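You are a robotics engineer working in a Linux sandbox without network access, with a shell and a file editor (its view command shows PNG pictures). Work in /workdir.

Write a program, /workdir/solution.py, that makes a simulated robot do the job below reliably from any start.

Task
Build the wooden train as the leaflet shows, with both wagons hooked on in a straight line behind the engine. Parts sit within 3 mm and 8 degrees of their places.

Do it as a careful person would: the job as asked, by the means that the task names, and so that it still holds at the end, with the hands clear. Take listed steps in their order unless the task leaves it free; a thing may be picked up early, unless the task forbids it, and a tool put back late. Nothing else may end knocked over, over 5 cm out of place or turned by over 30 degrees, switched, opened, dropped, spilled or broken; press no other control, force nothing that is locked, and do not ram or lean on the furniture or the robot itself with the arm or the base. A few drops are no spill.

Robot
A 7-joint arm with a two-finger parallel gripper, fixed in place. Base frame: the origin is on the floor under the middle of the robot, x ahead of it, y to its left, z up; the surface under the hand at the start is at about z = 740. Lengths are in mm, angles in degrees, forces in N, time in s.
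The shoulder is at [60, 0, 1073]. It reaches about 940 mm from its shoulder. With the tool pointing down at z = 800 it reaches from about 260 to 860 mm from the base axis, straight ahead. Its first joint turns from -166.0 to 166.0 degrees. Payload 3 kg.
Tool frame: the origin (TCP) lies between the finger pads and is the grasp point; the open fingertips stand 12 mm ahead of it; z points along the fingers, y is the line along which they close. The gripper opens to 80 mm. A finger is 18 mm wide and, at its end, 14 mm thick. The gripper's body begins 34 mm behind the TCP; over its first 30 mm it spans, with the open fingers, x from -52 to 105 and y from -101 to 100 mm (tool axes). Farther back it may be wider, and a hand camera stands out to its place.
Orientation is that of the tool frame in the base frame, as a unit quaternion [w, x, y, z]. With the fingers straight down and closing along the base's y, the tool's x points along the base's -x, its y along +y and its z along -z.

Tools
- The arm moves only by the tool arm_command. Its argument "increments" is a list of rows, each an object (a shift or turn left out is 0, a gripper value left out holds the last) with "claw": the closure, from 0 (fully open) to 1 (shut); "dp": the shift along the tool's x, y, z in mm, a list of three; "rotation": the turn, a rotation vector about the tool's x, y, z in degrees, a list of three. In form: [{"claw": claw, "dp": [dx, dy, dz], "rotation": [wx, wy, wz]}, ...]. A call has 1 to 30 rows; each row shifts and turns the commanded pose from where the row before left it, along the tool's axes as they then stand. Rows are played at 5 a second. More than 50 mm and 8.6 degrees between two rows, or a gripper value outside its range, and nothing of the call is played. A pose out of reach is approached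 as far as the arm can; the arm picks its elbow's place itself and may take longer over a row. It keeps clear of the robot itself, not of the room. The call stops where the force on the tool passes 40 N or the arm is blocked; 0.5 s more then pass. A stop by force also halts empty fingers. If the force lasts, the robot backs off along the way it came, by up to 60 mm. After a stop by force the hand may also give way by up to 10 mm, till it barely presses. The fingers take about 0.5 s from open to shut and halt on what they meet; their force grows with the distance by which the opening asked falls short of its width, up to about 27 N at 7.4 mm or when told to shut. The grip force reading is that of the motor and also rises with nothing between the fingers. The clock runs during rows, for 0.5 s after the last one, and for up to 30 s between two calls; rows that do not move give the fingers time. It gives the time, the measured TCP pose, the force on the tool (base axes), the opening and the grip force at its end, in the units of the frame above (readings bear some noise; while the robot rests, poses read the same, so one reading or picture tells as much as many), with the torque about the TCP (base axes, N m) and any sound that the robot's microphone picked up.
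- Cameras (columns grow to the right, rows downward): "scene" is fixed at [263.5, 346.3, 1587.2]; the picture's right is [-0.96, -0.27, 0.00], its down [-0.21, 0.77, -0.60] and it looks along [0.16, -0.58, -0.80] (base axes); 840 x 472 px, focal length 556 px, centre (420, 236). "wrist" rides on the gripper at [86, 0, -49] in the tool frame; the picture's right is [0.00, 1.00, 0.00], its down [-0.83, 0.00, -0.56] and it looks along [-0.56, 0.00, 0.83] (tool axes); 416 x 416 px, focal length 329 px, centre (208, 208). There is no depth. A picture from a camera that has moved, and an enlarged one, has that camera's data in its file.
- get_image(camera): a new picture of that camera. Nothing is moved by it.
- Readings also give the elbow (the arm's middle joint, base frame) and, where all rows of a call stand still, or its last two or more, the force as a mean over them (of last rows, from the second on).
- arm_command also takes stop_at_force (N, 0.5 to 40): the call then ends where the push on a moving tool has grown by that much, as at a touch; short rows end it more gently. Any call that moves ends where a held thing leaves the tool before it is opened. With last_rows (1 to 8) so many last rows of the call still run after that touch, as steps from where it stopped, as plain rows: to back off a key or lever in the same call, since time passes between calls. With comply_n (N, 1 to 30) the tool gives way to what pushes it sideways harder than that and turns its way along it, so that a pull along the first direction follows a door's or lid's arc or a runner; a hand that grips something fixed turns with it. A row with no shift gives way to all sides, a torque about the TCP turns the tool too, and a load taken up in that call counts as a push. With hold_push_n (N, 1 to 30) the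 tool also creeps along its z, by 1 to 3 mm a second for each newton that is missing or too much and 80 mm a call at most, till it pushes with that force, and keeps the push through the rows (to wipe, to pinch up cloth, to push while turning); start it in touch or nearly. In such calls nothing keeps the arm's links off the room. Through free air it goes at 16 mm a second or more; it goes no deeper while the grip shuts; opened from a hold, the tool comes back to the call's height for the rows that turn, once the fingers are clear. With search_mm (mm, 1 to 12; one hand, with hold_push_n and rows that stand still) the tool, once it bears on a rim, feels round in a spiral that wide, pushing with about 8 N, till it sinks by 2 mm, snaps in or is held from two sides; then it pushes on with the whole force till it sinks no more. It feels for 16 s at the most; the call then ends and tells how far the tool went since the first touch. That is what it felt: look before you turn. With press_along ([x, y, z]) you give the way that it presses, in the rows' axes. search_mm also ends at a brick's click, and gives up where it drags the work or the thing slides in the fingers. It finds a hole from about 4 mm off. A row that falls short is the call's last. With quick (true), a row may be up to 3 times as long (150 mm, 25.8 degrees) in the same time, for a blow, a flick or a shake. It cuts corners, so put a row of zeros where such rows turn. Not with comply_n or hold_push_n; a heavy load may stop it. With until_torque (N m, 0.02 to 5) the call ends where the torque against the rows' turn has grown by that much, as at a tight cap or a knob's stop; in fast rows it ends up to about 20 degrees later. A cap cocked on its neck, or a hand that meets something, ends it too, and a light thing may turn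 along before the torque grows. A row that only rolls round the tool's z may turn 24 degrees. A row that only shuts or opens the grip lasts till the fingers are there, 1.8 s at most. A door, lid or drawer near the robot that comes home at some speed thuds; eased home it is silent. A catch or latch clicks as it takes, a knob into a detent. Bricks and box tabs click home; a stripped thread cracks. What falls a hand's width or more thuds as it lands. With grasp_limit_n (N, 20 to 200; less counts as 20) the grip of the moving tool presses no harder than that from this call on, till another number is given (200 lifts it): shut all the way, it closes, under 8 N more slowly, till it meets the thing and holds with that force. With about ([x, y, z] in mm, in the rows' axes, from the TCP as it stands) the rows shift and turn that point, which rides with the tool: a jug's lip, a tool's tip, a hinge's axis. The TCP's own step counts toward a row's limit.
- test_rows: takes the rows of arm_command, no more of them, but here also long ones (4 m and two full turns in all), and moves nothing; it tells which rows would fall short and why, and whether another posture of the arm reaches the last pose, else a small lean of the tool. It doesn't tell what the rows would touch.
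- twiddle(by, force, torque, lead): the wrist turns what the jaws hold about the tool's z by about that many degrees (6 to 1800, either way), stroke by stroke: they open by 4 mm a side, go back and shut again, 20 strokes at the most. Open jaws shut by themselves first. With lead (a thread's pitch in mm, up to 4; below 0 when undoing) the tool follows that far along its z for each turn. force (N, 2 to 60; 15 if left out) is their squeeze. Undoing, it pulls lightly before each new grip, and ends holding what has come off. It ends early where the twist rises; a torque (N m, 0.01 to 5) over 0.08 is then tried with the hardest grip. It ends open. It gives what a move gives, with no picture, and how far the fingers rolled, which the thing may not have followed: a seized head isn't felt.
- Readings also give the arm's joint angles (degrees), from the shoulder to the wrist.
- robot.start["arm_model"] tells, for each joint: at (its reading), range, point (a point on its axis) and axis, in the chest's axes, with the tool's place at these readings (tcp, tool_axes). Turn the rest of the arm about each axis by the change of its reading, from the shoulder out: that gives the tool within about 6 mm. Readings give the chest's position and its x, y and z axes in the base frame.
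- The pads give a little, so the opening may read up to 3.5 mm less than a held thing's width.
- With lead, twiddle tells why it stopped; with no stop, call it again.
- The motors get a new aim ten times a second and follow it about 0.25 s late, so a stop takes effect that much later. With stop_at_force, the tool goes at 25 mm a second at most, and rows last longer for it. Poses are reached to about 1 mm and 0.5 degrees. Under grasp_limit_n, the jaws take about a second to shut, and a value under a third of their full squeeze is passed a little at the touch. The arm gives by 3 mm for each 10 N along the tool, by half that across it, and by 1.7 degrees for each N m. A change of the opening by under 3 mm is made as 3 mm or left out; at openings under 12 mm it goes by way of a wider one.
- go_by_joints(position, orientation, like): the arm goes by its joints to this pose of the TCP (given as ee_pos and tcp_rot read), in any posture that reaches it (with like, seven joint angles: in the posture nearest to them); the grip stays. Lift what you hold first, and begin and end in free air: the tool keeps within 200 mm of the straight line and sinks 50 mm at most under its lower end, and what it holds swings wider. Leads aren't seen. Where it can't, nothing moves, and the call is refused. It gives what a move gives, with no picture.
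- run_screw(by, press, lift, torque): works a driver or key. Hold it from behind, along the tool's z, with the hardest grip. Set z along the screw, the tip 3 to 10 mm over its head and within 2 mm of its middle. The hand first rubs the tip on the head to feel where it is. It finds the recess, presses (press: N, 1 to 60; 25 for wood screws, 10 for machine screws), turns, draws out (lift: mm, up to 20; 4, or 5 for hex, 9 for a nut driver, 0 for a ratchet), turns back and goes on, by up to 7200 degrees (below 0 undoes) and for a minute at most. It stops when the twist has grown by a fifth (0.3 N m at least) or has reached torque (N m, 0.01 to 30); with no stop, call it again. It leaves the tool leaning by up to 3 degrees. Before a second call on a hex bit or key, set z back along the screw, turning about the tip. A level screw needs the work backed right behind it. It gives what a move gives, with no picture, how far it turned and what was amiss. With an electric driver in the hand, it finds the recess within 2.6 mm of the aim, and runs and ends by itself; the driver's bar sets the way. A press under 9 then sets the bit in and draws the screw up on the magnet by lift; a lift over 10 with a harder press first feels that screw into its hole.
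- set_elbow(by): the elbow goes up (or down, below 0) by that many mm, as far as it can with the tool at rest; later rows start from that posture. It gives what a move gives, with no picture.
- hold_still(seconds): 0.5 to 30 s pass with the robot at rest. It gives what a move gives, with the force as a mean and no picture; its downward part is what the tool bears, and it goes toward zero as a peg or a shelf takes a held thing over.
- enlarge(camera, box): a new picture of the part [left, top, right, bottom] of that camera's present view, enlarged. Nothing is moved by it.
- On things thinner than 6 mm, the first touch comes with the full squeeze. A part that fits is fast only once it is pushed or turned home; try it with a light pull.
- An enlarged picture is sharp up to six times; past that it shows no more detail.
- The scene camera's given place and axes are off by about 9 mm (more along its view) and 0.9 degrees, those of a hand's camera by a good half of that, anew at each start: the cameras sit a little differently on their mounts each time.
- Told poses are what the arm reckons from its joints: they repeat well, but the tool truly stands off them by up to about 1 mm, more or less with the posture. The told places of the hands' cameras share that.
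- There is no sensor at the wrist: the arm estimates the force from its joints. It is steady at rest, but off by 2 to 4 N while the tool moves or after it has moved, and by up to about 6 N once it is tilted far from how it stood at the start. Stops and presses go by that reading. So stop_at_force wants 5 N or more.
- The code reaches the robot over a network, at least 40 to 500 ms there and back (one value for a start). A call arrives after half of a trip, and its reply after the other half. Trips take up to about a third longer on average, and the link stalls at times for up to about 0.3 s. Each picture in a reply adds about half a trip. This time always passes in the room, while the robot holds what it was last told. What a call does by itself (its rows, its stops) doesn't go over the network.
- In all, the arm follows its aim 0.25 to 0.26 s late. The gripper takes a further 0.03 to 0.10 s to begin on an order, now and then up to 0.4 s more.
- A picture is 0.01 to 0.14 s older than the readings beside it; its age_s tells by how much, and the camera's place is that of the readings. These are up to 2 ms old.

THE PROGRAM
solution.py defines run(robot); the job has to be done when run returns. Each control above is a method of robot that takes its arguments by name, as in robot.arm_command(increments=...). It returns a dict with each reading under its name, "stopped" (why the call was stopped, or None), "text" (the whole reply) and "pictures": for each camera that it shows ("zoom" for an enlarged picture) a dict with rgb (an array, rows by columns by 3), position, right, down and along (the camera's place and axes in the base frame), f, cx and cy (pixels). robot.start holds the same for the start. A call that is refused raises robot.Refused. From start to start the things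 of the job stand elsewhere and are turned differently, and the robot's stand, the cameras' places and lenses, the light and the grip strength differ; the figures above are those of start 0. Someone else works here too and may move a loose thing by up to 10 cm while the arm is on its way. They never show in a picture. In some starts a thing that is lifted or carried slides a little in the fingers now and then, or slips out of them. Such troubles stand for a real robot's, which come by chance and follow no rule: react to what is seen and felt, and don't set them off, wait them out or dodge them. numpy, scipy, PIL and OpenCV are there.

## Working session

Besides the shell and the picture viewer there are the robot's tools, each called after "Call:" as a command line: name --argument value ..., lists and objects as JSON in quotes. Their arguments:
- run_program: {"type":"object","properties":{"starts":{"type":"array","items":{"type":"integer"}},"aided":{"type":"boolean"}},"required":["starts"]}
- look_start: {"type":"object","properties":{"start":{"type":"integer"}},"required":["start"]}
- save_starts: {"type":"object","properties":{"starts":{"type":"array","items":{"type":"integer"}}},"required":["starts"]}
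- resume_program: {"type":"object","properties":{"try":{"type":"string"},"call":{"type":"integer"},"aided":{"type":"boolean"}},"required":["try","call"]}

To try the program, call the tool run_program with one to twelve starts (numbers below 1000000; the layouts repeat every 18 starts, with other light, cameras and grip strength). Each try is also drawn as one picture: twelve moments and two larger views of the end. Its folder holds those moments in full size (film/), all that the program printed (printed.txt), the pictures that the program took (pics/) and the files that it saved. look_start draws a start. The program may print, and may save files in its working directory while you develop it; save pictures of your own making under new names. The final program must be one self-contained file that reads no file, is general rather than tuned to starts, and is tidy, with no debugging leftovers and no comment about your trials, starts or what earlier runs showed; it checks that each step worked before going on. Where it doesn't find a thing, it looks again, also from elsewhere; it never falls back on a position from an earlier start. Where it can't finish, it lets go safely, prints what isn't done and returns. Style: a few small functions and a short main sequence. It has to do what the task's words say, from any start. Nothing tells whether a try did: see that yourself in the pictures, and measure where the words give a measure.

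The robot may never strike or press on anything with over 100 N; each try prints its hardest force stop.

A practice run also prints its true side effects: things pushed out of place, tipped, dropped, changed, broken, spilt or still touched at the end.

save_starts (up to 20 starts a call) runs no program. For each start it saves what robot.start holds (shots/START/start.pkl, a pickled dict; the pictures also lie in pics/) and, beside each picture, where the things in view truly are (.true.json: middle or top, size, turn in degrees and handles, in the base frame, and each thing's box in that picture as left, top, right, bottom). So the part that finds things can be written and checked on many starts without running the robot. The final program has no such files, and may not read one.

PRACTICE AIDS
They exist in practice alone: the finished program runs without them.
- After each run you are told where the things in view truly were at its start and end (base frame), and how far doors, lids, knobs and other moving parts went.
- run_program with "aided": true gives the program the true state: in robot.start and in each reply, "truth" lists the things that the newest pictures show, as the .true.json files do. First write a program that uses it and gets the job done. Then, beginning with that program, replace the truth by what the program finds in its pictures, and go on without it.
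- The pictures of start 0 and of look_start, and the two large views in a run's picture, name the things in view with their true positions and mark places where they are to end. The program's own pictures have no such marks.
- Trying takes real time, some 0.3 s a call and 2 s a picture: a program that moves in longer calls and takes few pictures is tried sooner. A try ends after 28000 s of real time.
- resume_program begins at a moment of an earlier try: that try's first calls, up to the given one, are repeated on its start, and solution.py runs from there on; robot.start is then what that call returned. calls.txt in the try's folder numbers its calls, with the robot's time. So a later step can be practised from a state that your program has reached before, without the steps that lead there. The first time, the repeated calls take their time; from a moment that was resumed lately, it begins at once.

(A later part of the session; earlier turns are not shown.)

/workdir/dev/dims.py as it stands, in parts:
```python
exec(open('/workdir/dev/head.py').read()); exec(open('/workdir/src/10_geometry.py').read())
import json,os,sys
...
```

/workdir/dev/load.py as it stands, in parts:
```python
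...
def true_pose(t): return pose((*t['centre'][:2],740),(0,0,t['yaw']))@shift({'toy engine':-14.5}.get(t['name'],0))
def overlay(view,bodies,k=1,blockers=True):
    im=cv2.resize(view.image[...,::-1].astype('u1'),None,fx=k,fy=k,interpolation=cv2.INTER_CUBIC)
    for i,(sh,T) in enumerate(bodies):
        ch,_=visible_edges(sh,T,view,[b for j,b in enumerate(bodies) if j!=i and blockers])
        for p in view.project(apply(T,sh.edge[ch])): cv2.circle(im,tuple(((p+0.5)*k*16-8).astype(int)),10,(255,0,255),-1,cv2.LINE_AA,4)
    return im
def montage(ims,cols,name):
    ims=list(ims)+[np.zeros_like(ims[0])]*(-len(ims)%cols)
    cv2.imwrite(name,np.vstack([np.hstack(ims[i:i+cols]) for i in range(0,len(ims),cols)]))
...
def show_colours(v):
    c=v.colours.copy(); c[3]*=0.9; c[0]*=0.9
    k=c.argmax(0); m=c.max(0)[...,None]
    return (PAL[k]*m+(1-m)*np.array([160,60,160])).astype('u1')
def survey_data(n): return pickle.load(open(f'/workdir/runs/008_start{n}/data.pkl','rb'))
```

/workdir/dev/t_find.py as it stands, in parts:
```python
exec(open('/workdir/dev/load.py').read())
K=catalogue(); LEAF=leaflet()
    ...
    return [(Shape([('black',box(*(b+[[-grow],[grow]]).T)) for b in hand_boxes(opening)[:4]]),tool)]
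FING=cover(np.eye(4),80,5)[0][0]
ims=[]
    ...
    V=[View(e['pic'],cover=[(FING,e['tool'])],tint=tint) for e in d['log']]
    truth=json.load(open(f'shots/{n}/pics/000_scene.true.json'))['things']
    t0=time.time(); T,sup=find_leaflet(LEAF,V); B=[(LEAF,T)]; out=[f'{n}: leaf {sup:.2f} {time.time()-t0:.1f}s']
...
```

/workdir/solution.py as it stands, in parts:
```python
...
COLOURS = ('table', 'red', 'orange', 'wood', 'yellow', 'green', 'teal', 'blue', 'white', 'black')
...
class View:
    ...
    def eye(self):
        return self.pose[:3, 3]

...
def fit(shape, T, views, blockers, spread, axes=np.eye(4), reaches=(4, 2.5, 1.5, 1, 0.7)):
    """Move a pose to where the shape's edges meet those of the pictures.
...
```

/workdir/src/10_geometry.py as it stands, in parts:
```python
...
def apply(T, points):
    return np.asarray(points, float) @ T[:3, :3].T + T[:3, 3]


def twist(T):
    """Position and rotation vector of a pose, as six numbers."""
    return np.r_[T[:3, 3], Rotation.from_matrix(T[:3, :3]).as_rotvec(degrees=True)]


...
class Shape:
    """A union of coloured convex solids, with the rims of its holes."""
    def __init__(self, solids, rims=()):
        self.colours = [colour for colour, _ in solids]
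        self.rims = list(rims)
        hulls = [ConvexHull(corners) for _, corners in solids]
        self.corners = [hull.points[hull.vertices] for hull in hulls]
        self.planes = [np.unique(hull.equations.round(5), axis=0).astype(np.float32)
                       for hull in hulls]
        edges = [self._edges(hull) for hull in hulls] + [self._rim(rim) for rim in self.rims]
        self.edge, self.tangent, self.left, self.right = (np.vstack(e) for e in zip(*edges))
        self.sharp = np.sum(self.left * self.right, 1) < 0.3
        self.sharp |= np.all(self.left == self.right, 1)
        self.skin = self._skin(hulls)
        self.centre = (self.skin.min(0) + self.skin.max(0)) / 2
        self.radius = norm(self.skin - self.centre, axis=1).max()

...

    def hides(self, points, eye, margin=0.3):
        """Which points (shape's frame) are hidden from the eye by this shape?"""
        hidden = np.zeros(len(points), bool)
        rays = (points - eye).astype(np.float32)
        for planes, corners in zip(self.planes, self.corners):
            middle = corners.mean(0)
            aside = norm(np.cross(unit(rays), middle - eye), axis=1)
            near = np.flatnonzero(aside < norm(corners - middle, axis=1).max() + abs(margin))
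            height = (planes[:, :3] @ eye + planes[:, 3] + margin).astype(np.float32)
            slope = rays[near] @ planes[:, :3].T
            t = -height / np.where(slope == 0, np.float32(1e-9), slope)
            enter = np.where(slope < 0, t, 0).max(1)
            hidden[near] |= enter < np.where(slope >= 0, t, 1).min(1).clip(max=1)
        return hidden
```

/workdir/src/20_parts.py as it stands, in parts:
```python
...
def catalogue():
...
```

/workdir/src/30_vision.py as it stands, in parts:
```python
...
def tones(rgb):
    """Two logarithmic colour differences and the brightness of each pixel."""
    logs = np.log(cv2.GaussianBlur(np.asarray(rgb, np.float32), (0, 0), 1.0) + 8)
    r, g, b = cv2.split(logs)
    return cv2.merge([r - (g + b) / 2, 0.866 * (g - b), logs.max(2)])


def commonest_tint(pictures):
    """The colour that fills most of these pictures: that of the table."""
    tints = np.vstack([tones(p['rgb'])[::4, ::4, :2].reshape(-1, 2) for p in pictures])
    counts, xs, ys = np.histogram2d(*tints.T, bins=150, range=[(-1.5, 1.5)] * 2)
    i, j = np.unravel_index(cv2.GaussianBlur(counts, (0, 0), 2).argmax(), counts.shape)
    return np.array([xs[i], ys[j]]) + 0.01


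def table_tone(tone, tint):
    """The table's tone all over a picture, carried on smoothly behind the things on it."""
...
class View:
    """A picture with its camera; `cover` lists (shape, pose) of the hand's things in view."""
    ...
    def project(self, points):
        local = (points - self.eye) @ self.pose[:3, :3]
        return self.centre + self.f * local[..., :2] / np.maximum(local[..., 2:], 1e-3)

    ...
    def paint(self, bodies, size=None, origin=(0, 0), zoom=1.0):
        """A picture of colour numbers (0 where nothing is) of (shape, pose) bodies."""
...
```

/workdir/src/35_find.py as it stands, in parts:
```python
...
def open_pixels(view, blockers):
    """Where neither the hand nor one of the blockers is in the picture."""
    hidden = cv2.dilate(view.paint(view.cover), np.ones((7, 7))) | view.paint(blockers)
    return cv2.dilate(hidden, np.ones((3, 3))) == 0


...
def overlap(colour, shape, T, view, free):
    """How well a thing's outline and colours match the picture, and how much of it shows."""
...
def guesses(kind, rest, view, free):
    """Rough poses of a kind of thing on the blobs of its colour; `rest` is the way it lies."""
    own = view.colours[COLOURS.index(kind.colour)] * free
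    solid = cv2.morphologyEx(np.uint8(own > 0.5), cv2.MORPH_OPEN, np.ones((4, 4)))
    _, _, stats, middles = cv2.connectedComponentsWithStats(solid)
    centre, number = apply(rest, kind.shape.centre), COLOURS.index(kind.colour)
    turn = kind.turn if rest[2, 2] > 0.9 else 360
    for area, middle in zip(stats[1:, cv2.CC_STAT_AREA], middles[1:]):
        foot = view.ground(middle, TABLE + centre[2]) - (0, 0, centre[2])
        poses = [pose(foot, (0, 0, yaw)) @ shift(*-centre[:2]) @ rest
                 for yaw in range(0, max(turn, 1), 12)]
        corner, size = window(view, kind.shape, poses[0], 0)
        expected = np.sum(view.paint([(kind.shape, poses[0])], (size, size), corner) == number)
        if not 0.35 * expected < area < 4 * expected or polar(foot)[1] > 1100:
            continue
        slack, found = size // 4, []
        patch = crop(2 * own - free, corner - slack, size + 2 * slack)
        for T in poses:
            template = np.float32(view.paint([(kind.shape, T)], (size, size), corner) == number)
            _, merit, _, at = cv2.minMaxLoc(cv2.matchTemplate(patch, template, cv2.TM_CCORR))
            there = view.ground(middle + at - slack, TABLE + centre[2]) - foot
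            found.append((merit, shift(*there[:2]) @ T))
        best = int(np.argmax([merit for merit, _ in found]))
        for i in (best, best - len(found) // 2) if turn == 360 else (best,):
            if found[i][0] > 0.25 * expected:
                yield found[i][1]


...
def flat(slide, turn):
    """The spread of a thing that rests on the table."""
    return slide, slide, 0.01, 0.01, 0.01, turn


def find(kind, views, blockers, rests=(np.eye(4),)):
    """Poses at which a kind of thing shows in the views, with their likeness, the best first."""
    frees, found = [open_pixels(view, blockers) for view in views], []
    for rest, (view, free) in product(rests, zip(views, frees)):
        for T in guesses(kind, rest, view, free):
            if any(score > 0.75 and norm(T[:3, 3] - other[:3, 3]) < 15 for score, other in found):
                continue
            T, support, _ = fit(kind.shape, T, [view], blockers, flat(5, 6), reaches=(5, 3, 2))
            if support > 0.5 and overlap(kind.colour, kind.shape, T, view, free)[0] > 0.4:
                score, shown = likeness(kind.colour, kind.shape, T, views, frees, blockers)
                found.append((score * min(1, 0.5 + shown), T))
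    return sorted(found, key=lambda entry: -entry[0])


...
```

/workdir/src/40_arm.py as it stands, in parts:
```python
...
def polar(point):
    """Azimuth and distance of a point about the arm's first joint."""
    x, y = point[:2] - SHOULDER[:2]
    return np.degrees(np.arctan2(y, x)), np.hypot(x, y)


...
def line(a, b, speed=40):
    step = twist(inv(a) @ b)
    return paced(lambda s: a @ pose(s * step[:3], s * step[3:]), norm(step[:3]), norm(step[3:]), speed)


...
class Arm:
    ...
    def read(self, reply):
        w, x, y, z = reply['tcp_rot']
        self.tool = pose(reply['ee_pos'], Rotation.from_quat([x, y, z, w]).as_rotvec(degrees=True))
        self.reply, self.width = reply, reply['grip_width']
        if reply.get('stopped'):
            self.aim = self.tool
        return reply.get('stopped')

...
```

View /workdir/dev/a.png

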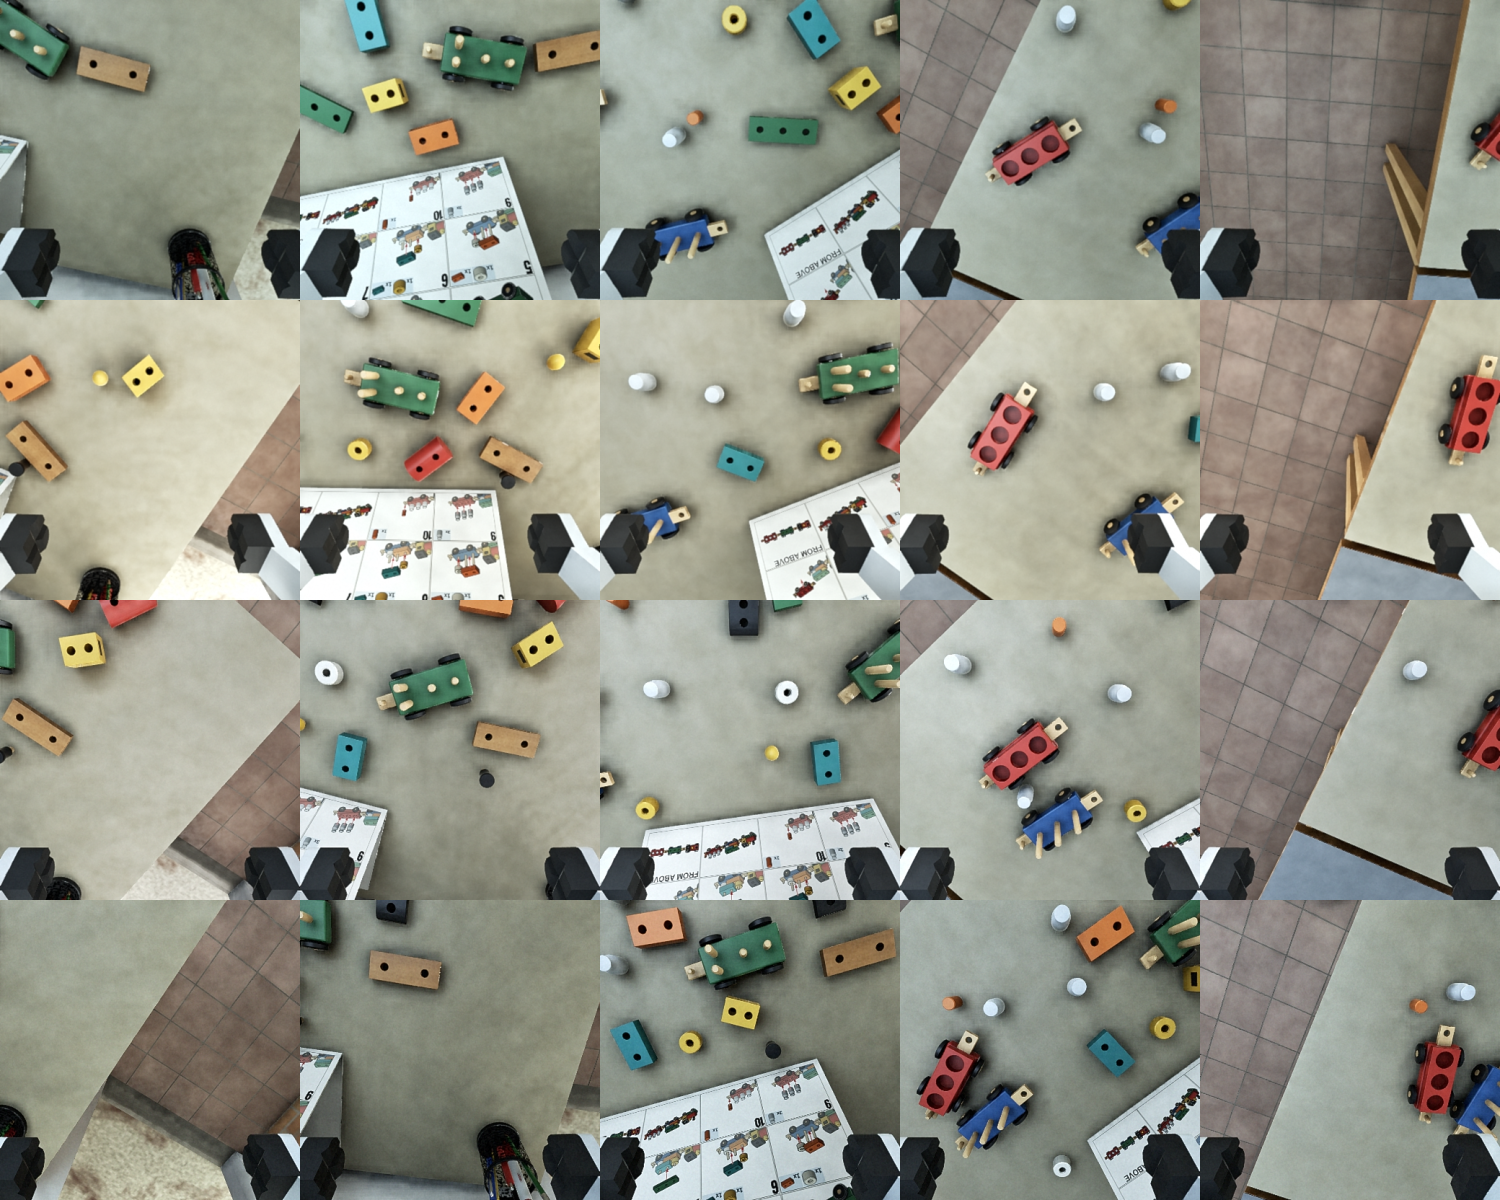

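```bash
cd /workdir; python3 - <<'EOF'
s=open('src/35_find.py').read()
s=s.replace("if not 0.35 * expected < area","if not 0.2 * expected < area")
s=s.replace('''            if any(score > 0.75 and norm(T[:3, 3] - other[:3, 3]) < 15 for score, other in found):
''','''            if any(score > 0.75 and norm(twist(inv(T) @ other)) < 20 for score, other in found):
''')
open('src/35_find.py','w').write(s)
EOF
export OMP_NUM_THREADS=1; python3 dev/t_find.py 0 1 2 3 4 5 & python3 dev/t_find.py 6 7 9 10 11 12; wait
```

```text
6: leaf 0.83 0.4s | engine 0.77 | goods  0.77 | milk w 0.85 | plank 0.96 | boiler 0.93 | orange 0.95 | teal b 0.95 | spare  0.87 | cab 0.97 | roof 0.96/0.08 | white  0.91/0.54 | yellow 0.93 | churn 0.96 | churn 0.94 | churn 0.94 | chimne 0.84 | dome 0.96 | lamp 0.94/0.32 4s
0: leaf 0.68 0.4s | engine 0.70 | goods  0.53 ERR4,172 | milk w 0.81 | plank 0.82 | boiler 0.71 | orange 0.75/0.54 | teal b 0.75 | spare  0.77 | cab 0.74 | roof 0.65 | white  0.62/0.24 | yellow 0.64 | churn 0.65 | churn 0.64 | churn 0.62 | chimne 0.69/0.37 | dome 0.72 | lamp 0.81 4s
7: leaf 0.93 0.3s | engine 0.57 | goods wagon NONE | milk w 0.64 | plank 0.59 | boiler 0.55 | orange 0.69 | teal b 0.50 | spare  0.66 | cab 0.60 | roof 0.72 | white  0.57/0.43 | yellow 0.63 | churn 0.96 | churn 0.86 | churn 0.69 | chimne 0.68 | dome 0.67 | lamp 0.57/0.27 4s
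1: leaf 0.74 0.3s | engine 0.78 | goods  0.81 | milk w 0.78 | plank 0.94 | boiler 0.90 | orange 0.85/0.54 | teal b 0.95 | spare  0.88 | cab 0.94 | roof 0.96 | white  0.85/0.64 | yellow 0.88 | churn 0.92 | churn 0.91 | churn 0.86 | chimne 0.89 | dome 0.98 | lamp 0.97/0.30 3s
9: leaf 0.89 0.4s | engine 0.86 | goods  0.81 | milk w 0.82 | plank 0.92 | boiler 0.92 | orange 0.84 | teal b 0.90 | spare  0.74 | cab 0.90 | roof 0.78 | white  0.88 | yellow 0.94 | churn 0.91 | churn 0.88 | churn 0.77 | chimne 0.80 | dome 0.80 | lamp 0.94/0.27 3s
2: leaf 0.98 0.3s | engine 0.70 | goods wagon NONE | milk w 0.69 | plank 0.78 | boiler 0.90 | orange 0.87 | teal b 0.90 | spare  0.86 | cab 0.81 | roof 0.77/0.62 | white  0.74/0.52 | yellow 0.89 | churn 0.89 | churn 0.87 | churn 0.82 | chimne 0.69/0.50 | dome 0.90 | lamp 0.80/0.54 3s
3: leaf 1.00 0.3s | engine 0.79 | goods  0.85 | milk w 0.88 | plank 0.88 | boiler 0.92 | orange 0.94 | teal b 0.97 | spare  0.85/0.27 | cab 0.94 | roof 0.86/0.52 | white  0.89 | yellow 0.64 | churn 0.92 | churn 0.90 | churn 0.86 | chimne 0.91/0.69 | dome 0.97 | lamp 0.94 3s
10: leaf 0.90 0.4s | engine 0.84 | goods  0.45 ERR7,174 | milk wagon NONE | plank 0.79 | boiler 0.88 | orange 0.93/0.56 | teal b 0.94 | spare  0.90/0.45 | cab 0.92 | roof 0.97 | white  0.92/0.34 | yellow 0.92 | churn 0.97 | churn 0.94 | churn 0.93/0.70 | chimne 0.86 | dome 0.98 | lamp 0.93/0.27 4s
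4: leaf 0.83 0.4s | engine 0.73 | goods wagon NONE | milk w 0.76 | plank 0.79 | boiler 0.78 | orange 0.85/0.53 | teal b 0.76 | spare  0.81 | cab 0.84 | roof 0.88 | white  0.87 | yellow 0.78 | churn 0.77 | churn 0.69 | churn 0.68 | chimne 0.93/0.65 | dome 0.78/0.38 | lamp 0.85/0.40 4s
11: leaf 0.71 0.3s | engine 0.67 | goods wagon NONE | milk w 0.68 | plank 0.63 | boiler 0.71 | orange 0.97 | teal b 0.75 | spare  0.76/0.37 | cab 0.77 | roof 0.67 | white  0.81/0.61 | yellow 0.62 | churn 0.74 | churn 0.73 | churn 0.72 | chimne 0.51/0.40 | dome 0.65/0.09 | lamp 0.80 5s
5: leaf 0.90 0.4s | engine 0.77 | goods  0.84 | milk w 0.74 | plank 0.84 | boiler 0.79 | orange 0.97/0.56 | teal b 0.82 | spare  0.79/0.46 | cab 0.79 | roof 0.96/0.60 | white  0.77/0.38 | yellow 0.95 | churn 0.91 | churn 0.82 | churn 0.62 | chimne 0.76/0.45 | dome 0.98/0.24 | lamp 0.97 4s
12: leaf 0.79 0.4s | engine 0.64 | goods  0.80 | milk w 0.59 | plank 0.73 | boiler 0.71 | orange 0.90 | teal b 0.63 | spare  0.96/0.47 | cab 0.86 | roof 0.69 | white  0.89 | yellow 0.79 | churn 0.75 | churn 0.71 | churn 0.70 | chimne 0.85/0.19 | dome 0.67 | lamp 0.66/0.40 5s
```

View /workdir/dev/b.png

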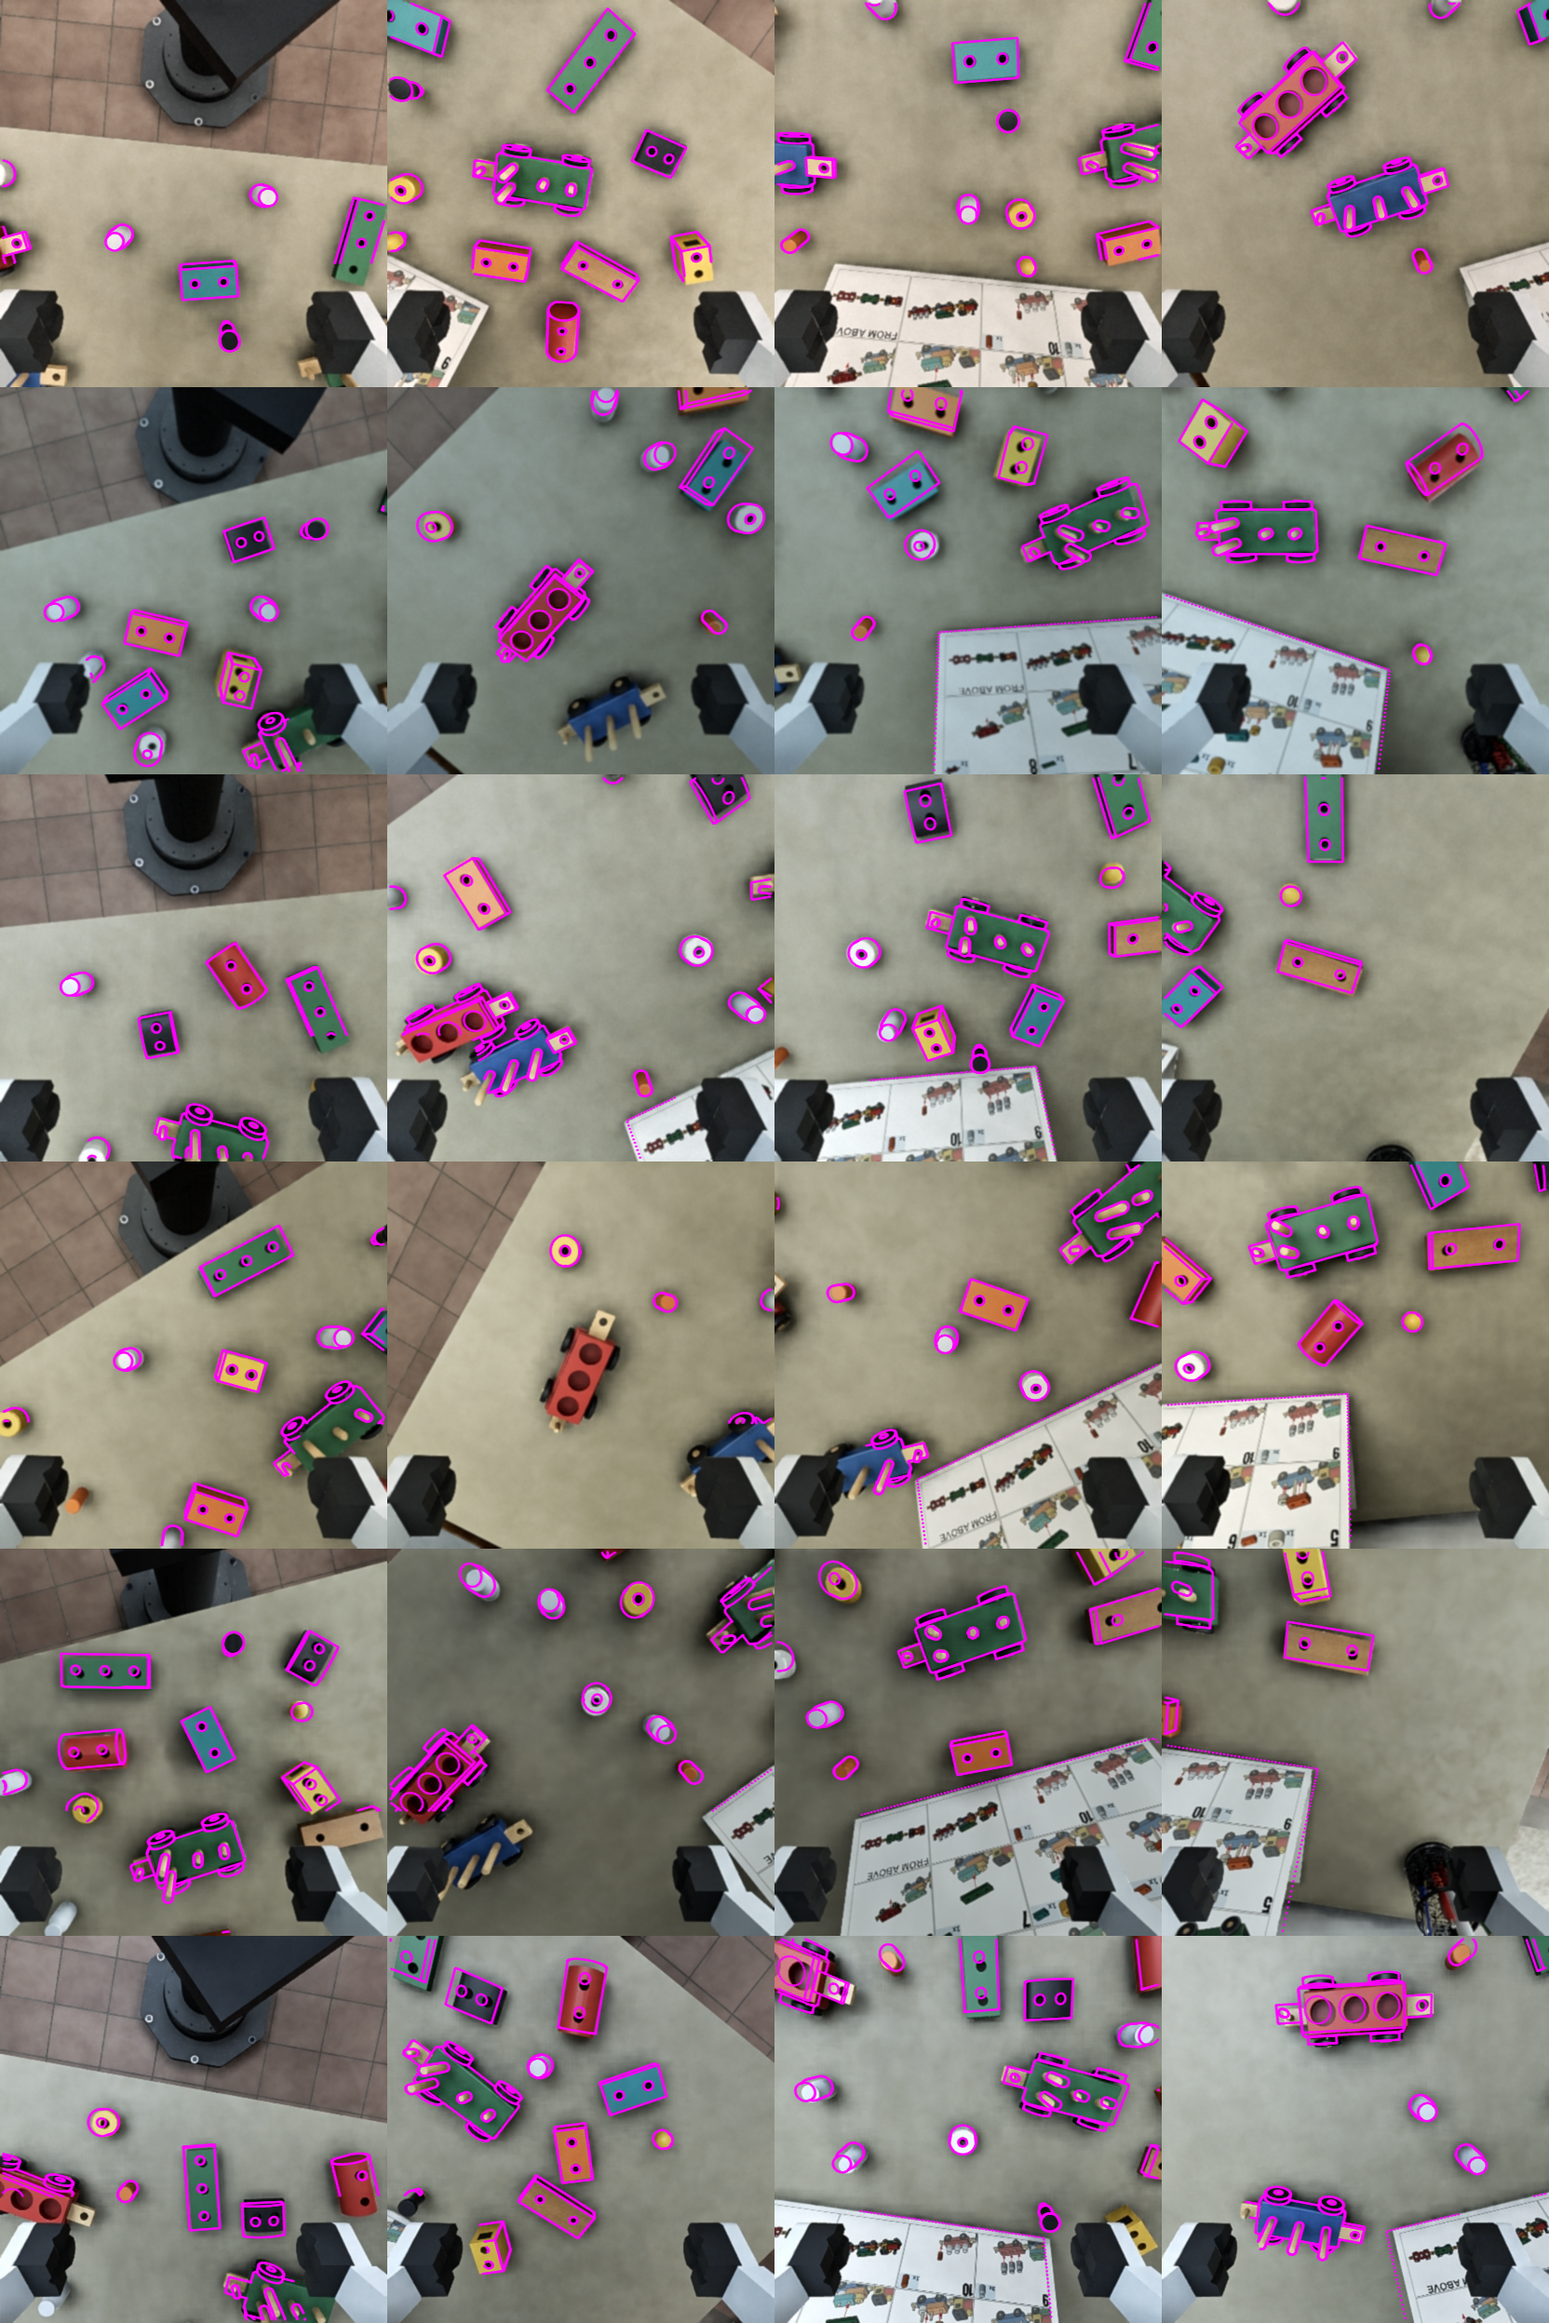

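```bash
cd /workdir; cat > dev/t_dbg.py <<'EOF'
exec(open('/workdir/dev/load.py').read())
K=catalogue()
ims=[]
for n,i,name in [(7,6,'goods wagon'),(11,6,'goods wagon'),(4,8,'goods wagon'),(10,6,'milk wagon')]:
    d=survey_data(n); P=[e['pic'] for e in d['log']]; tint=commonest_tint(P)
    v=View(P[i],tint=tint); k=K[name]; free=open_pixels(v,[])
    B=[]
    for T in guesses(k,np.eye(4),v,free):
        T2,sup,_=fit(k.shape,T,[v],[],flat(5,6),reaches=(5,3,2)); print(n,twist(T).round(),twist(T2).round(),sup,overlap(k.colour,k.shape,T2,v,free)); B.append((k.shape,T2))
    t=[true_pose(t) for t in json.load(open(f'shots/{n}/pics/000_scene.true.json'))['things'] if t['name']==name][0]
    print('true',twist(t).round())
    m=v.paint([(k.shape,t)])==COLOURS.index(k.colour); tone=tones(P[i]['rgb']); rel=(tone-table_tone(tone,tint))[m]
    print(np.percentile(np.degrees(np.arctan2(rel[:,1],rel[:,0]))%360,[20,50,80]),np.percentile(np.hypot(rel[:,0],rel[:,1]),[20,50,80]))
    ims+=[overlay(v,B[:1]),show_colours(v)]
montage(ims,4,'dev/a.png')
EOF
python3 dev/t_dbg.py
```

```text
7 [907. 123. 740.   0.   0. -48.] [907. 122. 740.  -0.   0. -48.] 0.4795539033457249 (np.float64(0.6923157822102943), np.float64(1.0))
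7 [907. 122. 740.   0.   0. 132.] [906. 122. 740.   0.  -0. 131.] 0.4725378787878788 (np.float64(0.6696576240211406), np.float64(1.0))
true [918. 123. 740.   0.   0. -53.]
[212.36819153 213.63825989 218.67621155] [0.20226094 0.84532499 0.96244253]
11 [ 601. -627.  740.    0.    0.   84.] [ 601. -627.  740.   -0.   -0.   84.] 0.6289719626168224 (np.float64(0.6908578435601878), np.float64(1.0))
11 [ 601. -628.  740.   -0.   -0.  -96.] [ 601. -627.  740.    0.    0.  -96.] 0.6995433789954338 (np.float64(0.7007294045096497), np.float64(1.0))
true [ 601. -622.  740.   -0.   -0.  -97.]
[212.27917175 213.33778381 221.10966797] [0.23812424 0.99057609 1.08211482]
4 [ 583. -586.  740.   -0.   -0.  -96.] [ 583. -586.  740.   -0.   -0.  -95.] 0.4177660510114336 (np.float64(0.7059395909631575), np.float64(1.0))
4 [ 582. -586.  740.    0.    0.   84.] [ 582. -586.  740.    0.    0.   85.] 0.4189189189189189 (np.float64(0.7281890754567727), np.float64(1.0))
true [ 583. -577.  740.    0.    0.  -90.]
[212.33234863 213.75308228 216.74821777] [0.226941   0.88984317 0.96128532]
10 [ 430. -569.  740.    0.    0.  -84.] [ 430. -569.  740.   -0.    0.  -83.] 0.4272419627749577 (np.float64(0.7744143639225779), np.float64(1.0))
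10 [ 430. -569.  740.    0.    0.   96.] [ 431. -568.  740.    0.    0.   97.] 0.42989864864864863 (np.float64(0.775735357435936), np.float64(1.0))
true [ 429. -565.  740.    0.    0.  -79.]
[355.38322144 357.29060364 357.93464355] [0.7151625  0.80226225 0.85279775]
```

View /workdir/dev/a.png

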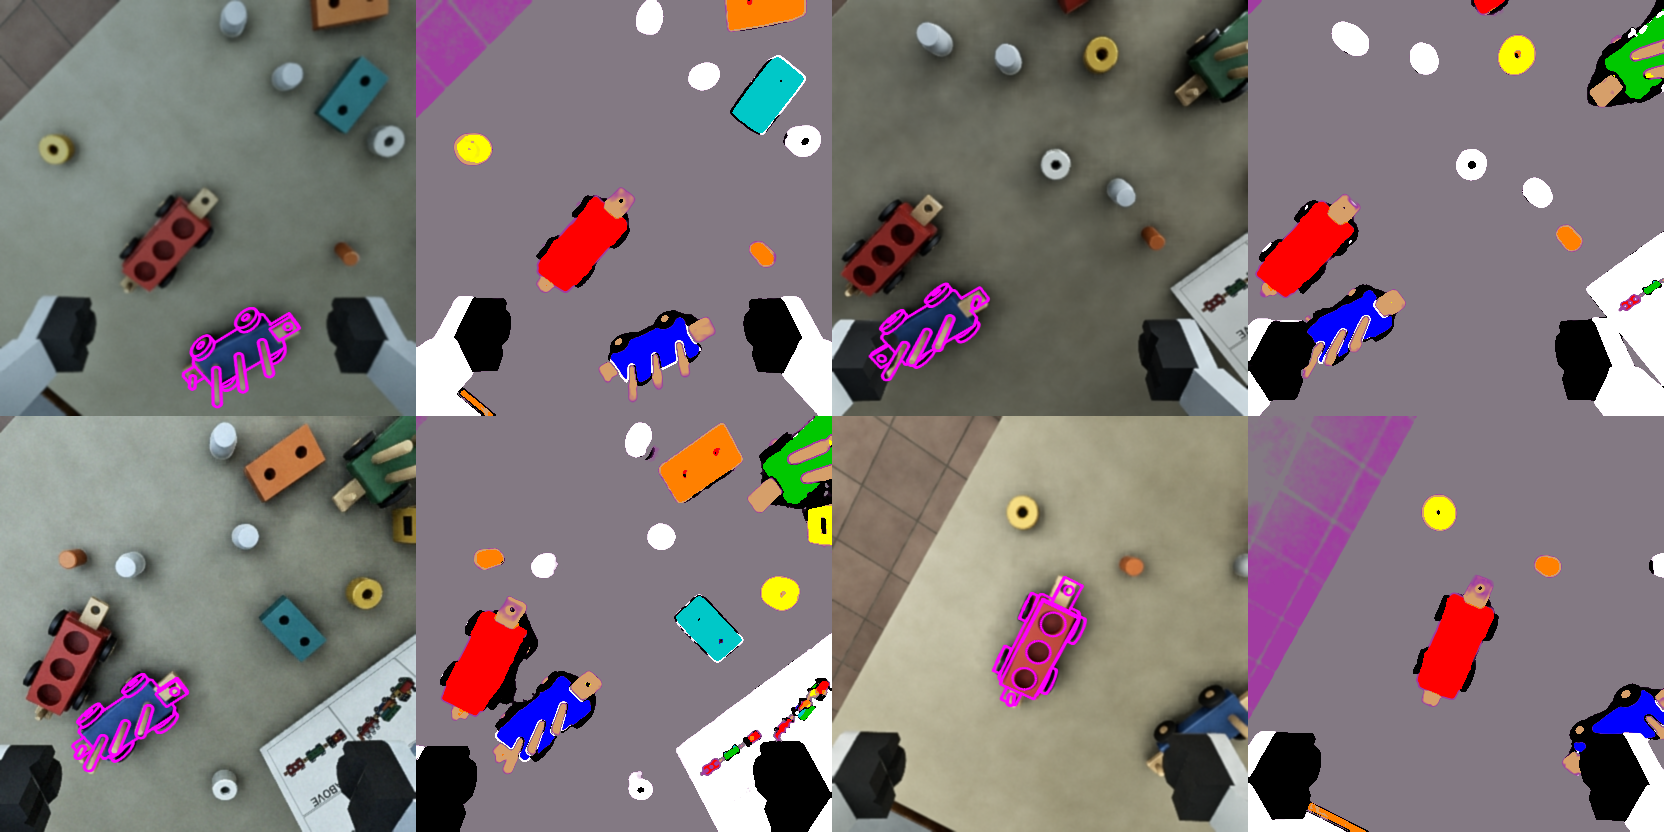

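```bash
cd /workdir; python3 - <<'EOF'
s=open('src/35_find.py').read()
s=s.replace("for yaw in range(0, max(turn, 1), 12)]","for yaw in range(0, max(turn, 1), 4 if kind.shape.radius > 50 else 10)]")
s=s.replace("flat(5, 6), reaches=(5, 3, 2))","flat(5, 6), reaches=(7, 5, 4, 3, 2))")
open('src/35_find.py','w').write(s)
s=open('src/10_geometry.py').read()
s=s.replace('''        self.colours = [colour for colour, _ in solids]
''','''        self.colours = [colour for colour, _ in solids]
''').replace('''    def hides(self''','''    def joined(self, other, T):
        """This shape with another one fixed to it at the pose T."""
        solids = list(zip(self.colours + other.colours,
                          self.corners + [apply(T, corners) for corners in other.corners]))
        return Shape(solids, self.rims + [(apply(T, rim), facing) for rim, facing in other.rims])

    def hides(self''')
open('src/10_geometry.py','w').write(s)
EOF
sed -i 's/FING=cover(np.eye(4),80,5)/FING=cover(np.eye(4),80,0)/' dev/t_find.py
export OMP_NUM_THREADS=1; (python3 dev/t_find.py 0 1 2 3 4 5 & python3 dev/t_find.py 6 7 9 10 11 12; wait) | cut -d'|' -f1-4,19
python3 -c "
exec(open('dev/load.py').read())
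ims=[]
for n,i in [(0,5),(4,6),(5,5),(1,9),(7,9),(11,8)]:
    d=survey_data(n); v=View(d['log'][i]['pic']); T=pickle.load(open(f'dev/found{n}.pkl','rb'))[0]
    print(n,twist(T).round(),polar(T[:3,3]))
for n in [0,1,2,3,4,5,6,7,9,10,11,12]:
    d=survey_data(n); T=pickle.load(open(f'dev/found{n}.pkl','rb'))[0]
    v=View(d['start']['pictures']['scene'])
    u,w=np.meshgrid(np.arange(400),np.arange(260)); P=apply(T,np.stack([300-w*3.,700-u*3.5,0*u],-1))
    ims.append(cv2.remap(v.image[...,::-1].astype('u1'),v.project(P).astype('f4'),None,1))
    for x in (0,150): cv2.line(ims[-1],(0,(300-x)//3),(400,(300-x)//3),(255,0,255),1)
    for y in (-210,210,420): cv2.line(ims[-1],(int((700-y)/3.5),0),(int((700-y)/3.5),260),(255,0,255),1)
montage(ims,4,'dev/a.png')
"
```

```text
6: leaf 0.84 0.4s | engine 0.84 | goods  0.79 | milk w 0.85 | lamp 0.94/0.32 7s
0: leaf 0.71 0.5s | engine 0.66 | goods  0.75 | milk w 0.80 | lamp 0.81 8s
7: leaf 0.93 0.3s | engine 0.57 | goods  0.62 | milk w 0.65 | lamp 0.56/0.27 7s
1: leaf 0.61 0.3s | engine 0.81 | goods  0.81 | milk w 0.81 | lamp 0.97/0.30 7s
9: leaf 0.90 0.4s | engine 0.87 | goods  0.77 | milk w 0.81 | lamp 0.93/0.27 6s
2: leaf 0.98 0.4s | engine 0.74 | goods wagon NONE | milk w 0.69 | lamp 0.81/0.57 7s
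10: leaf 0.90 0.4s | engine 0.85 | goods  0.82 | milk w 0.87 | lamp 0.93/0.27 7s
3: leaf 0.99 0.3s | engine 0.83 | goods  0.85 | milk w 0.88 | lamp 0.94 6s
4: leaf 0.84 0.3s | engine 0.73 | goods  0.77 | milk w 0.77 | lamp 0.80/0.40 8s
11: leaf 0.72 0.4s | engine 0.67 | goods  0.73 | milk w 0.67 | lamp 0.80 9s
5: leaf 0.91 0.4s | engine 0.77 | goods  0.85 | milk w 0.76 | lamp 0.97 8s
12: leaf 1.00 0.3s | engine 0.62 | goods  0.76 | milk w 0.66 ERR4,180 | lamp 0.65/0.41 10s
0 [ 742. -251.  740.    0.    0.    3.] (np.float64(-20.166697424304285), np.float64(726.9062105007987))
4 [ 741. -282.  740.    0.   -0.    1.] (np.float64(-22.465582080190085), np.float64(737.0629908213631))
5 [ 698. -120.  740.   -0.    0.   -5.] (np.float64(-10.659762783920002), np.float64(649.4401081610546))
1 [ 754. -287.  740.   -0.   -0.   -2.] (np.float64(-22.455247583258995), np.float64(751.3743997559474))
7 [592. 510. 740.  -0.  -0.  35.] (np.float64(43.77174835392914), np.float64(736.6861862618867))
11 [ 760. -133.  740.    0.   -0.    1.] (np.float64(-10.765381725645605), np.float64(712.9863246289209))
```

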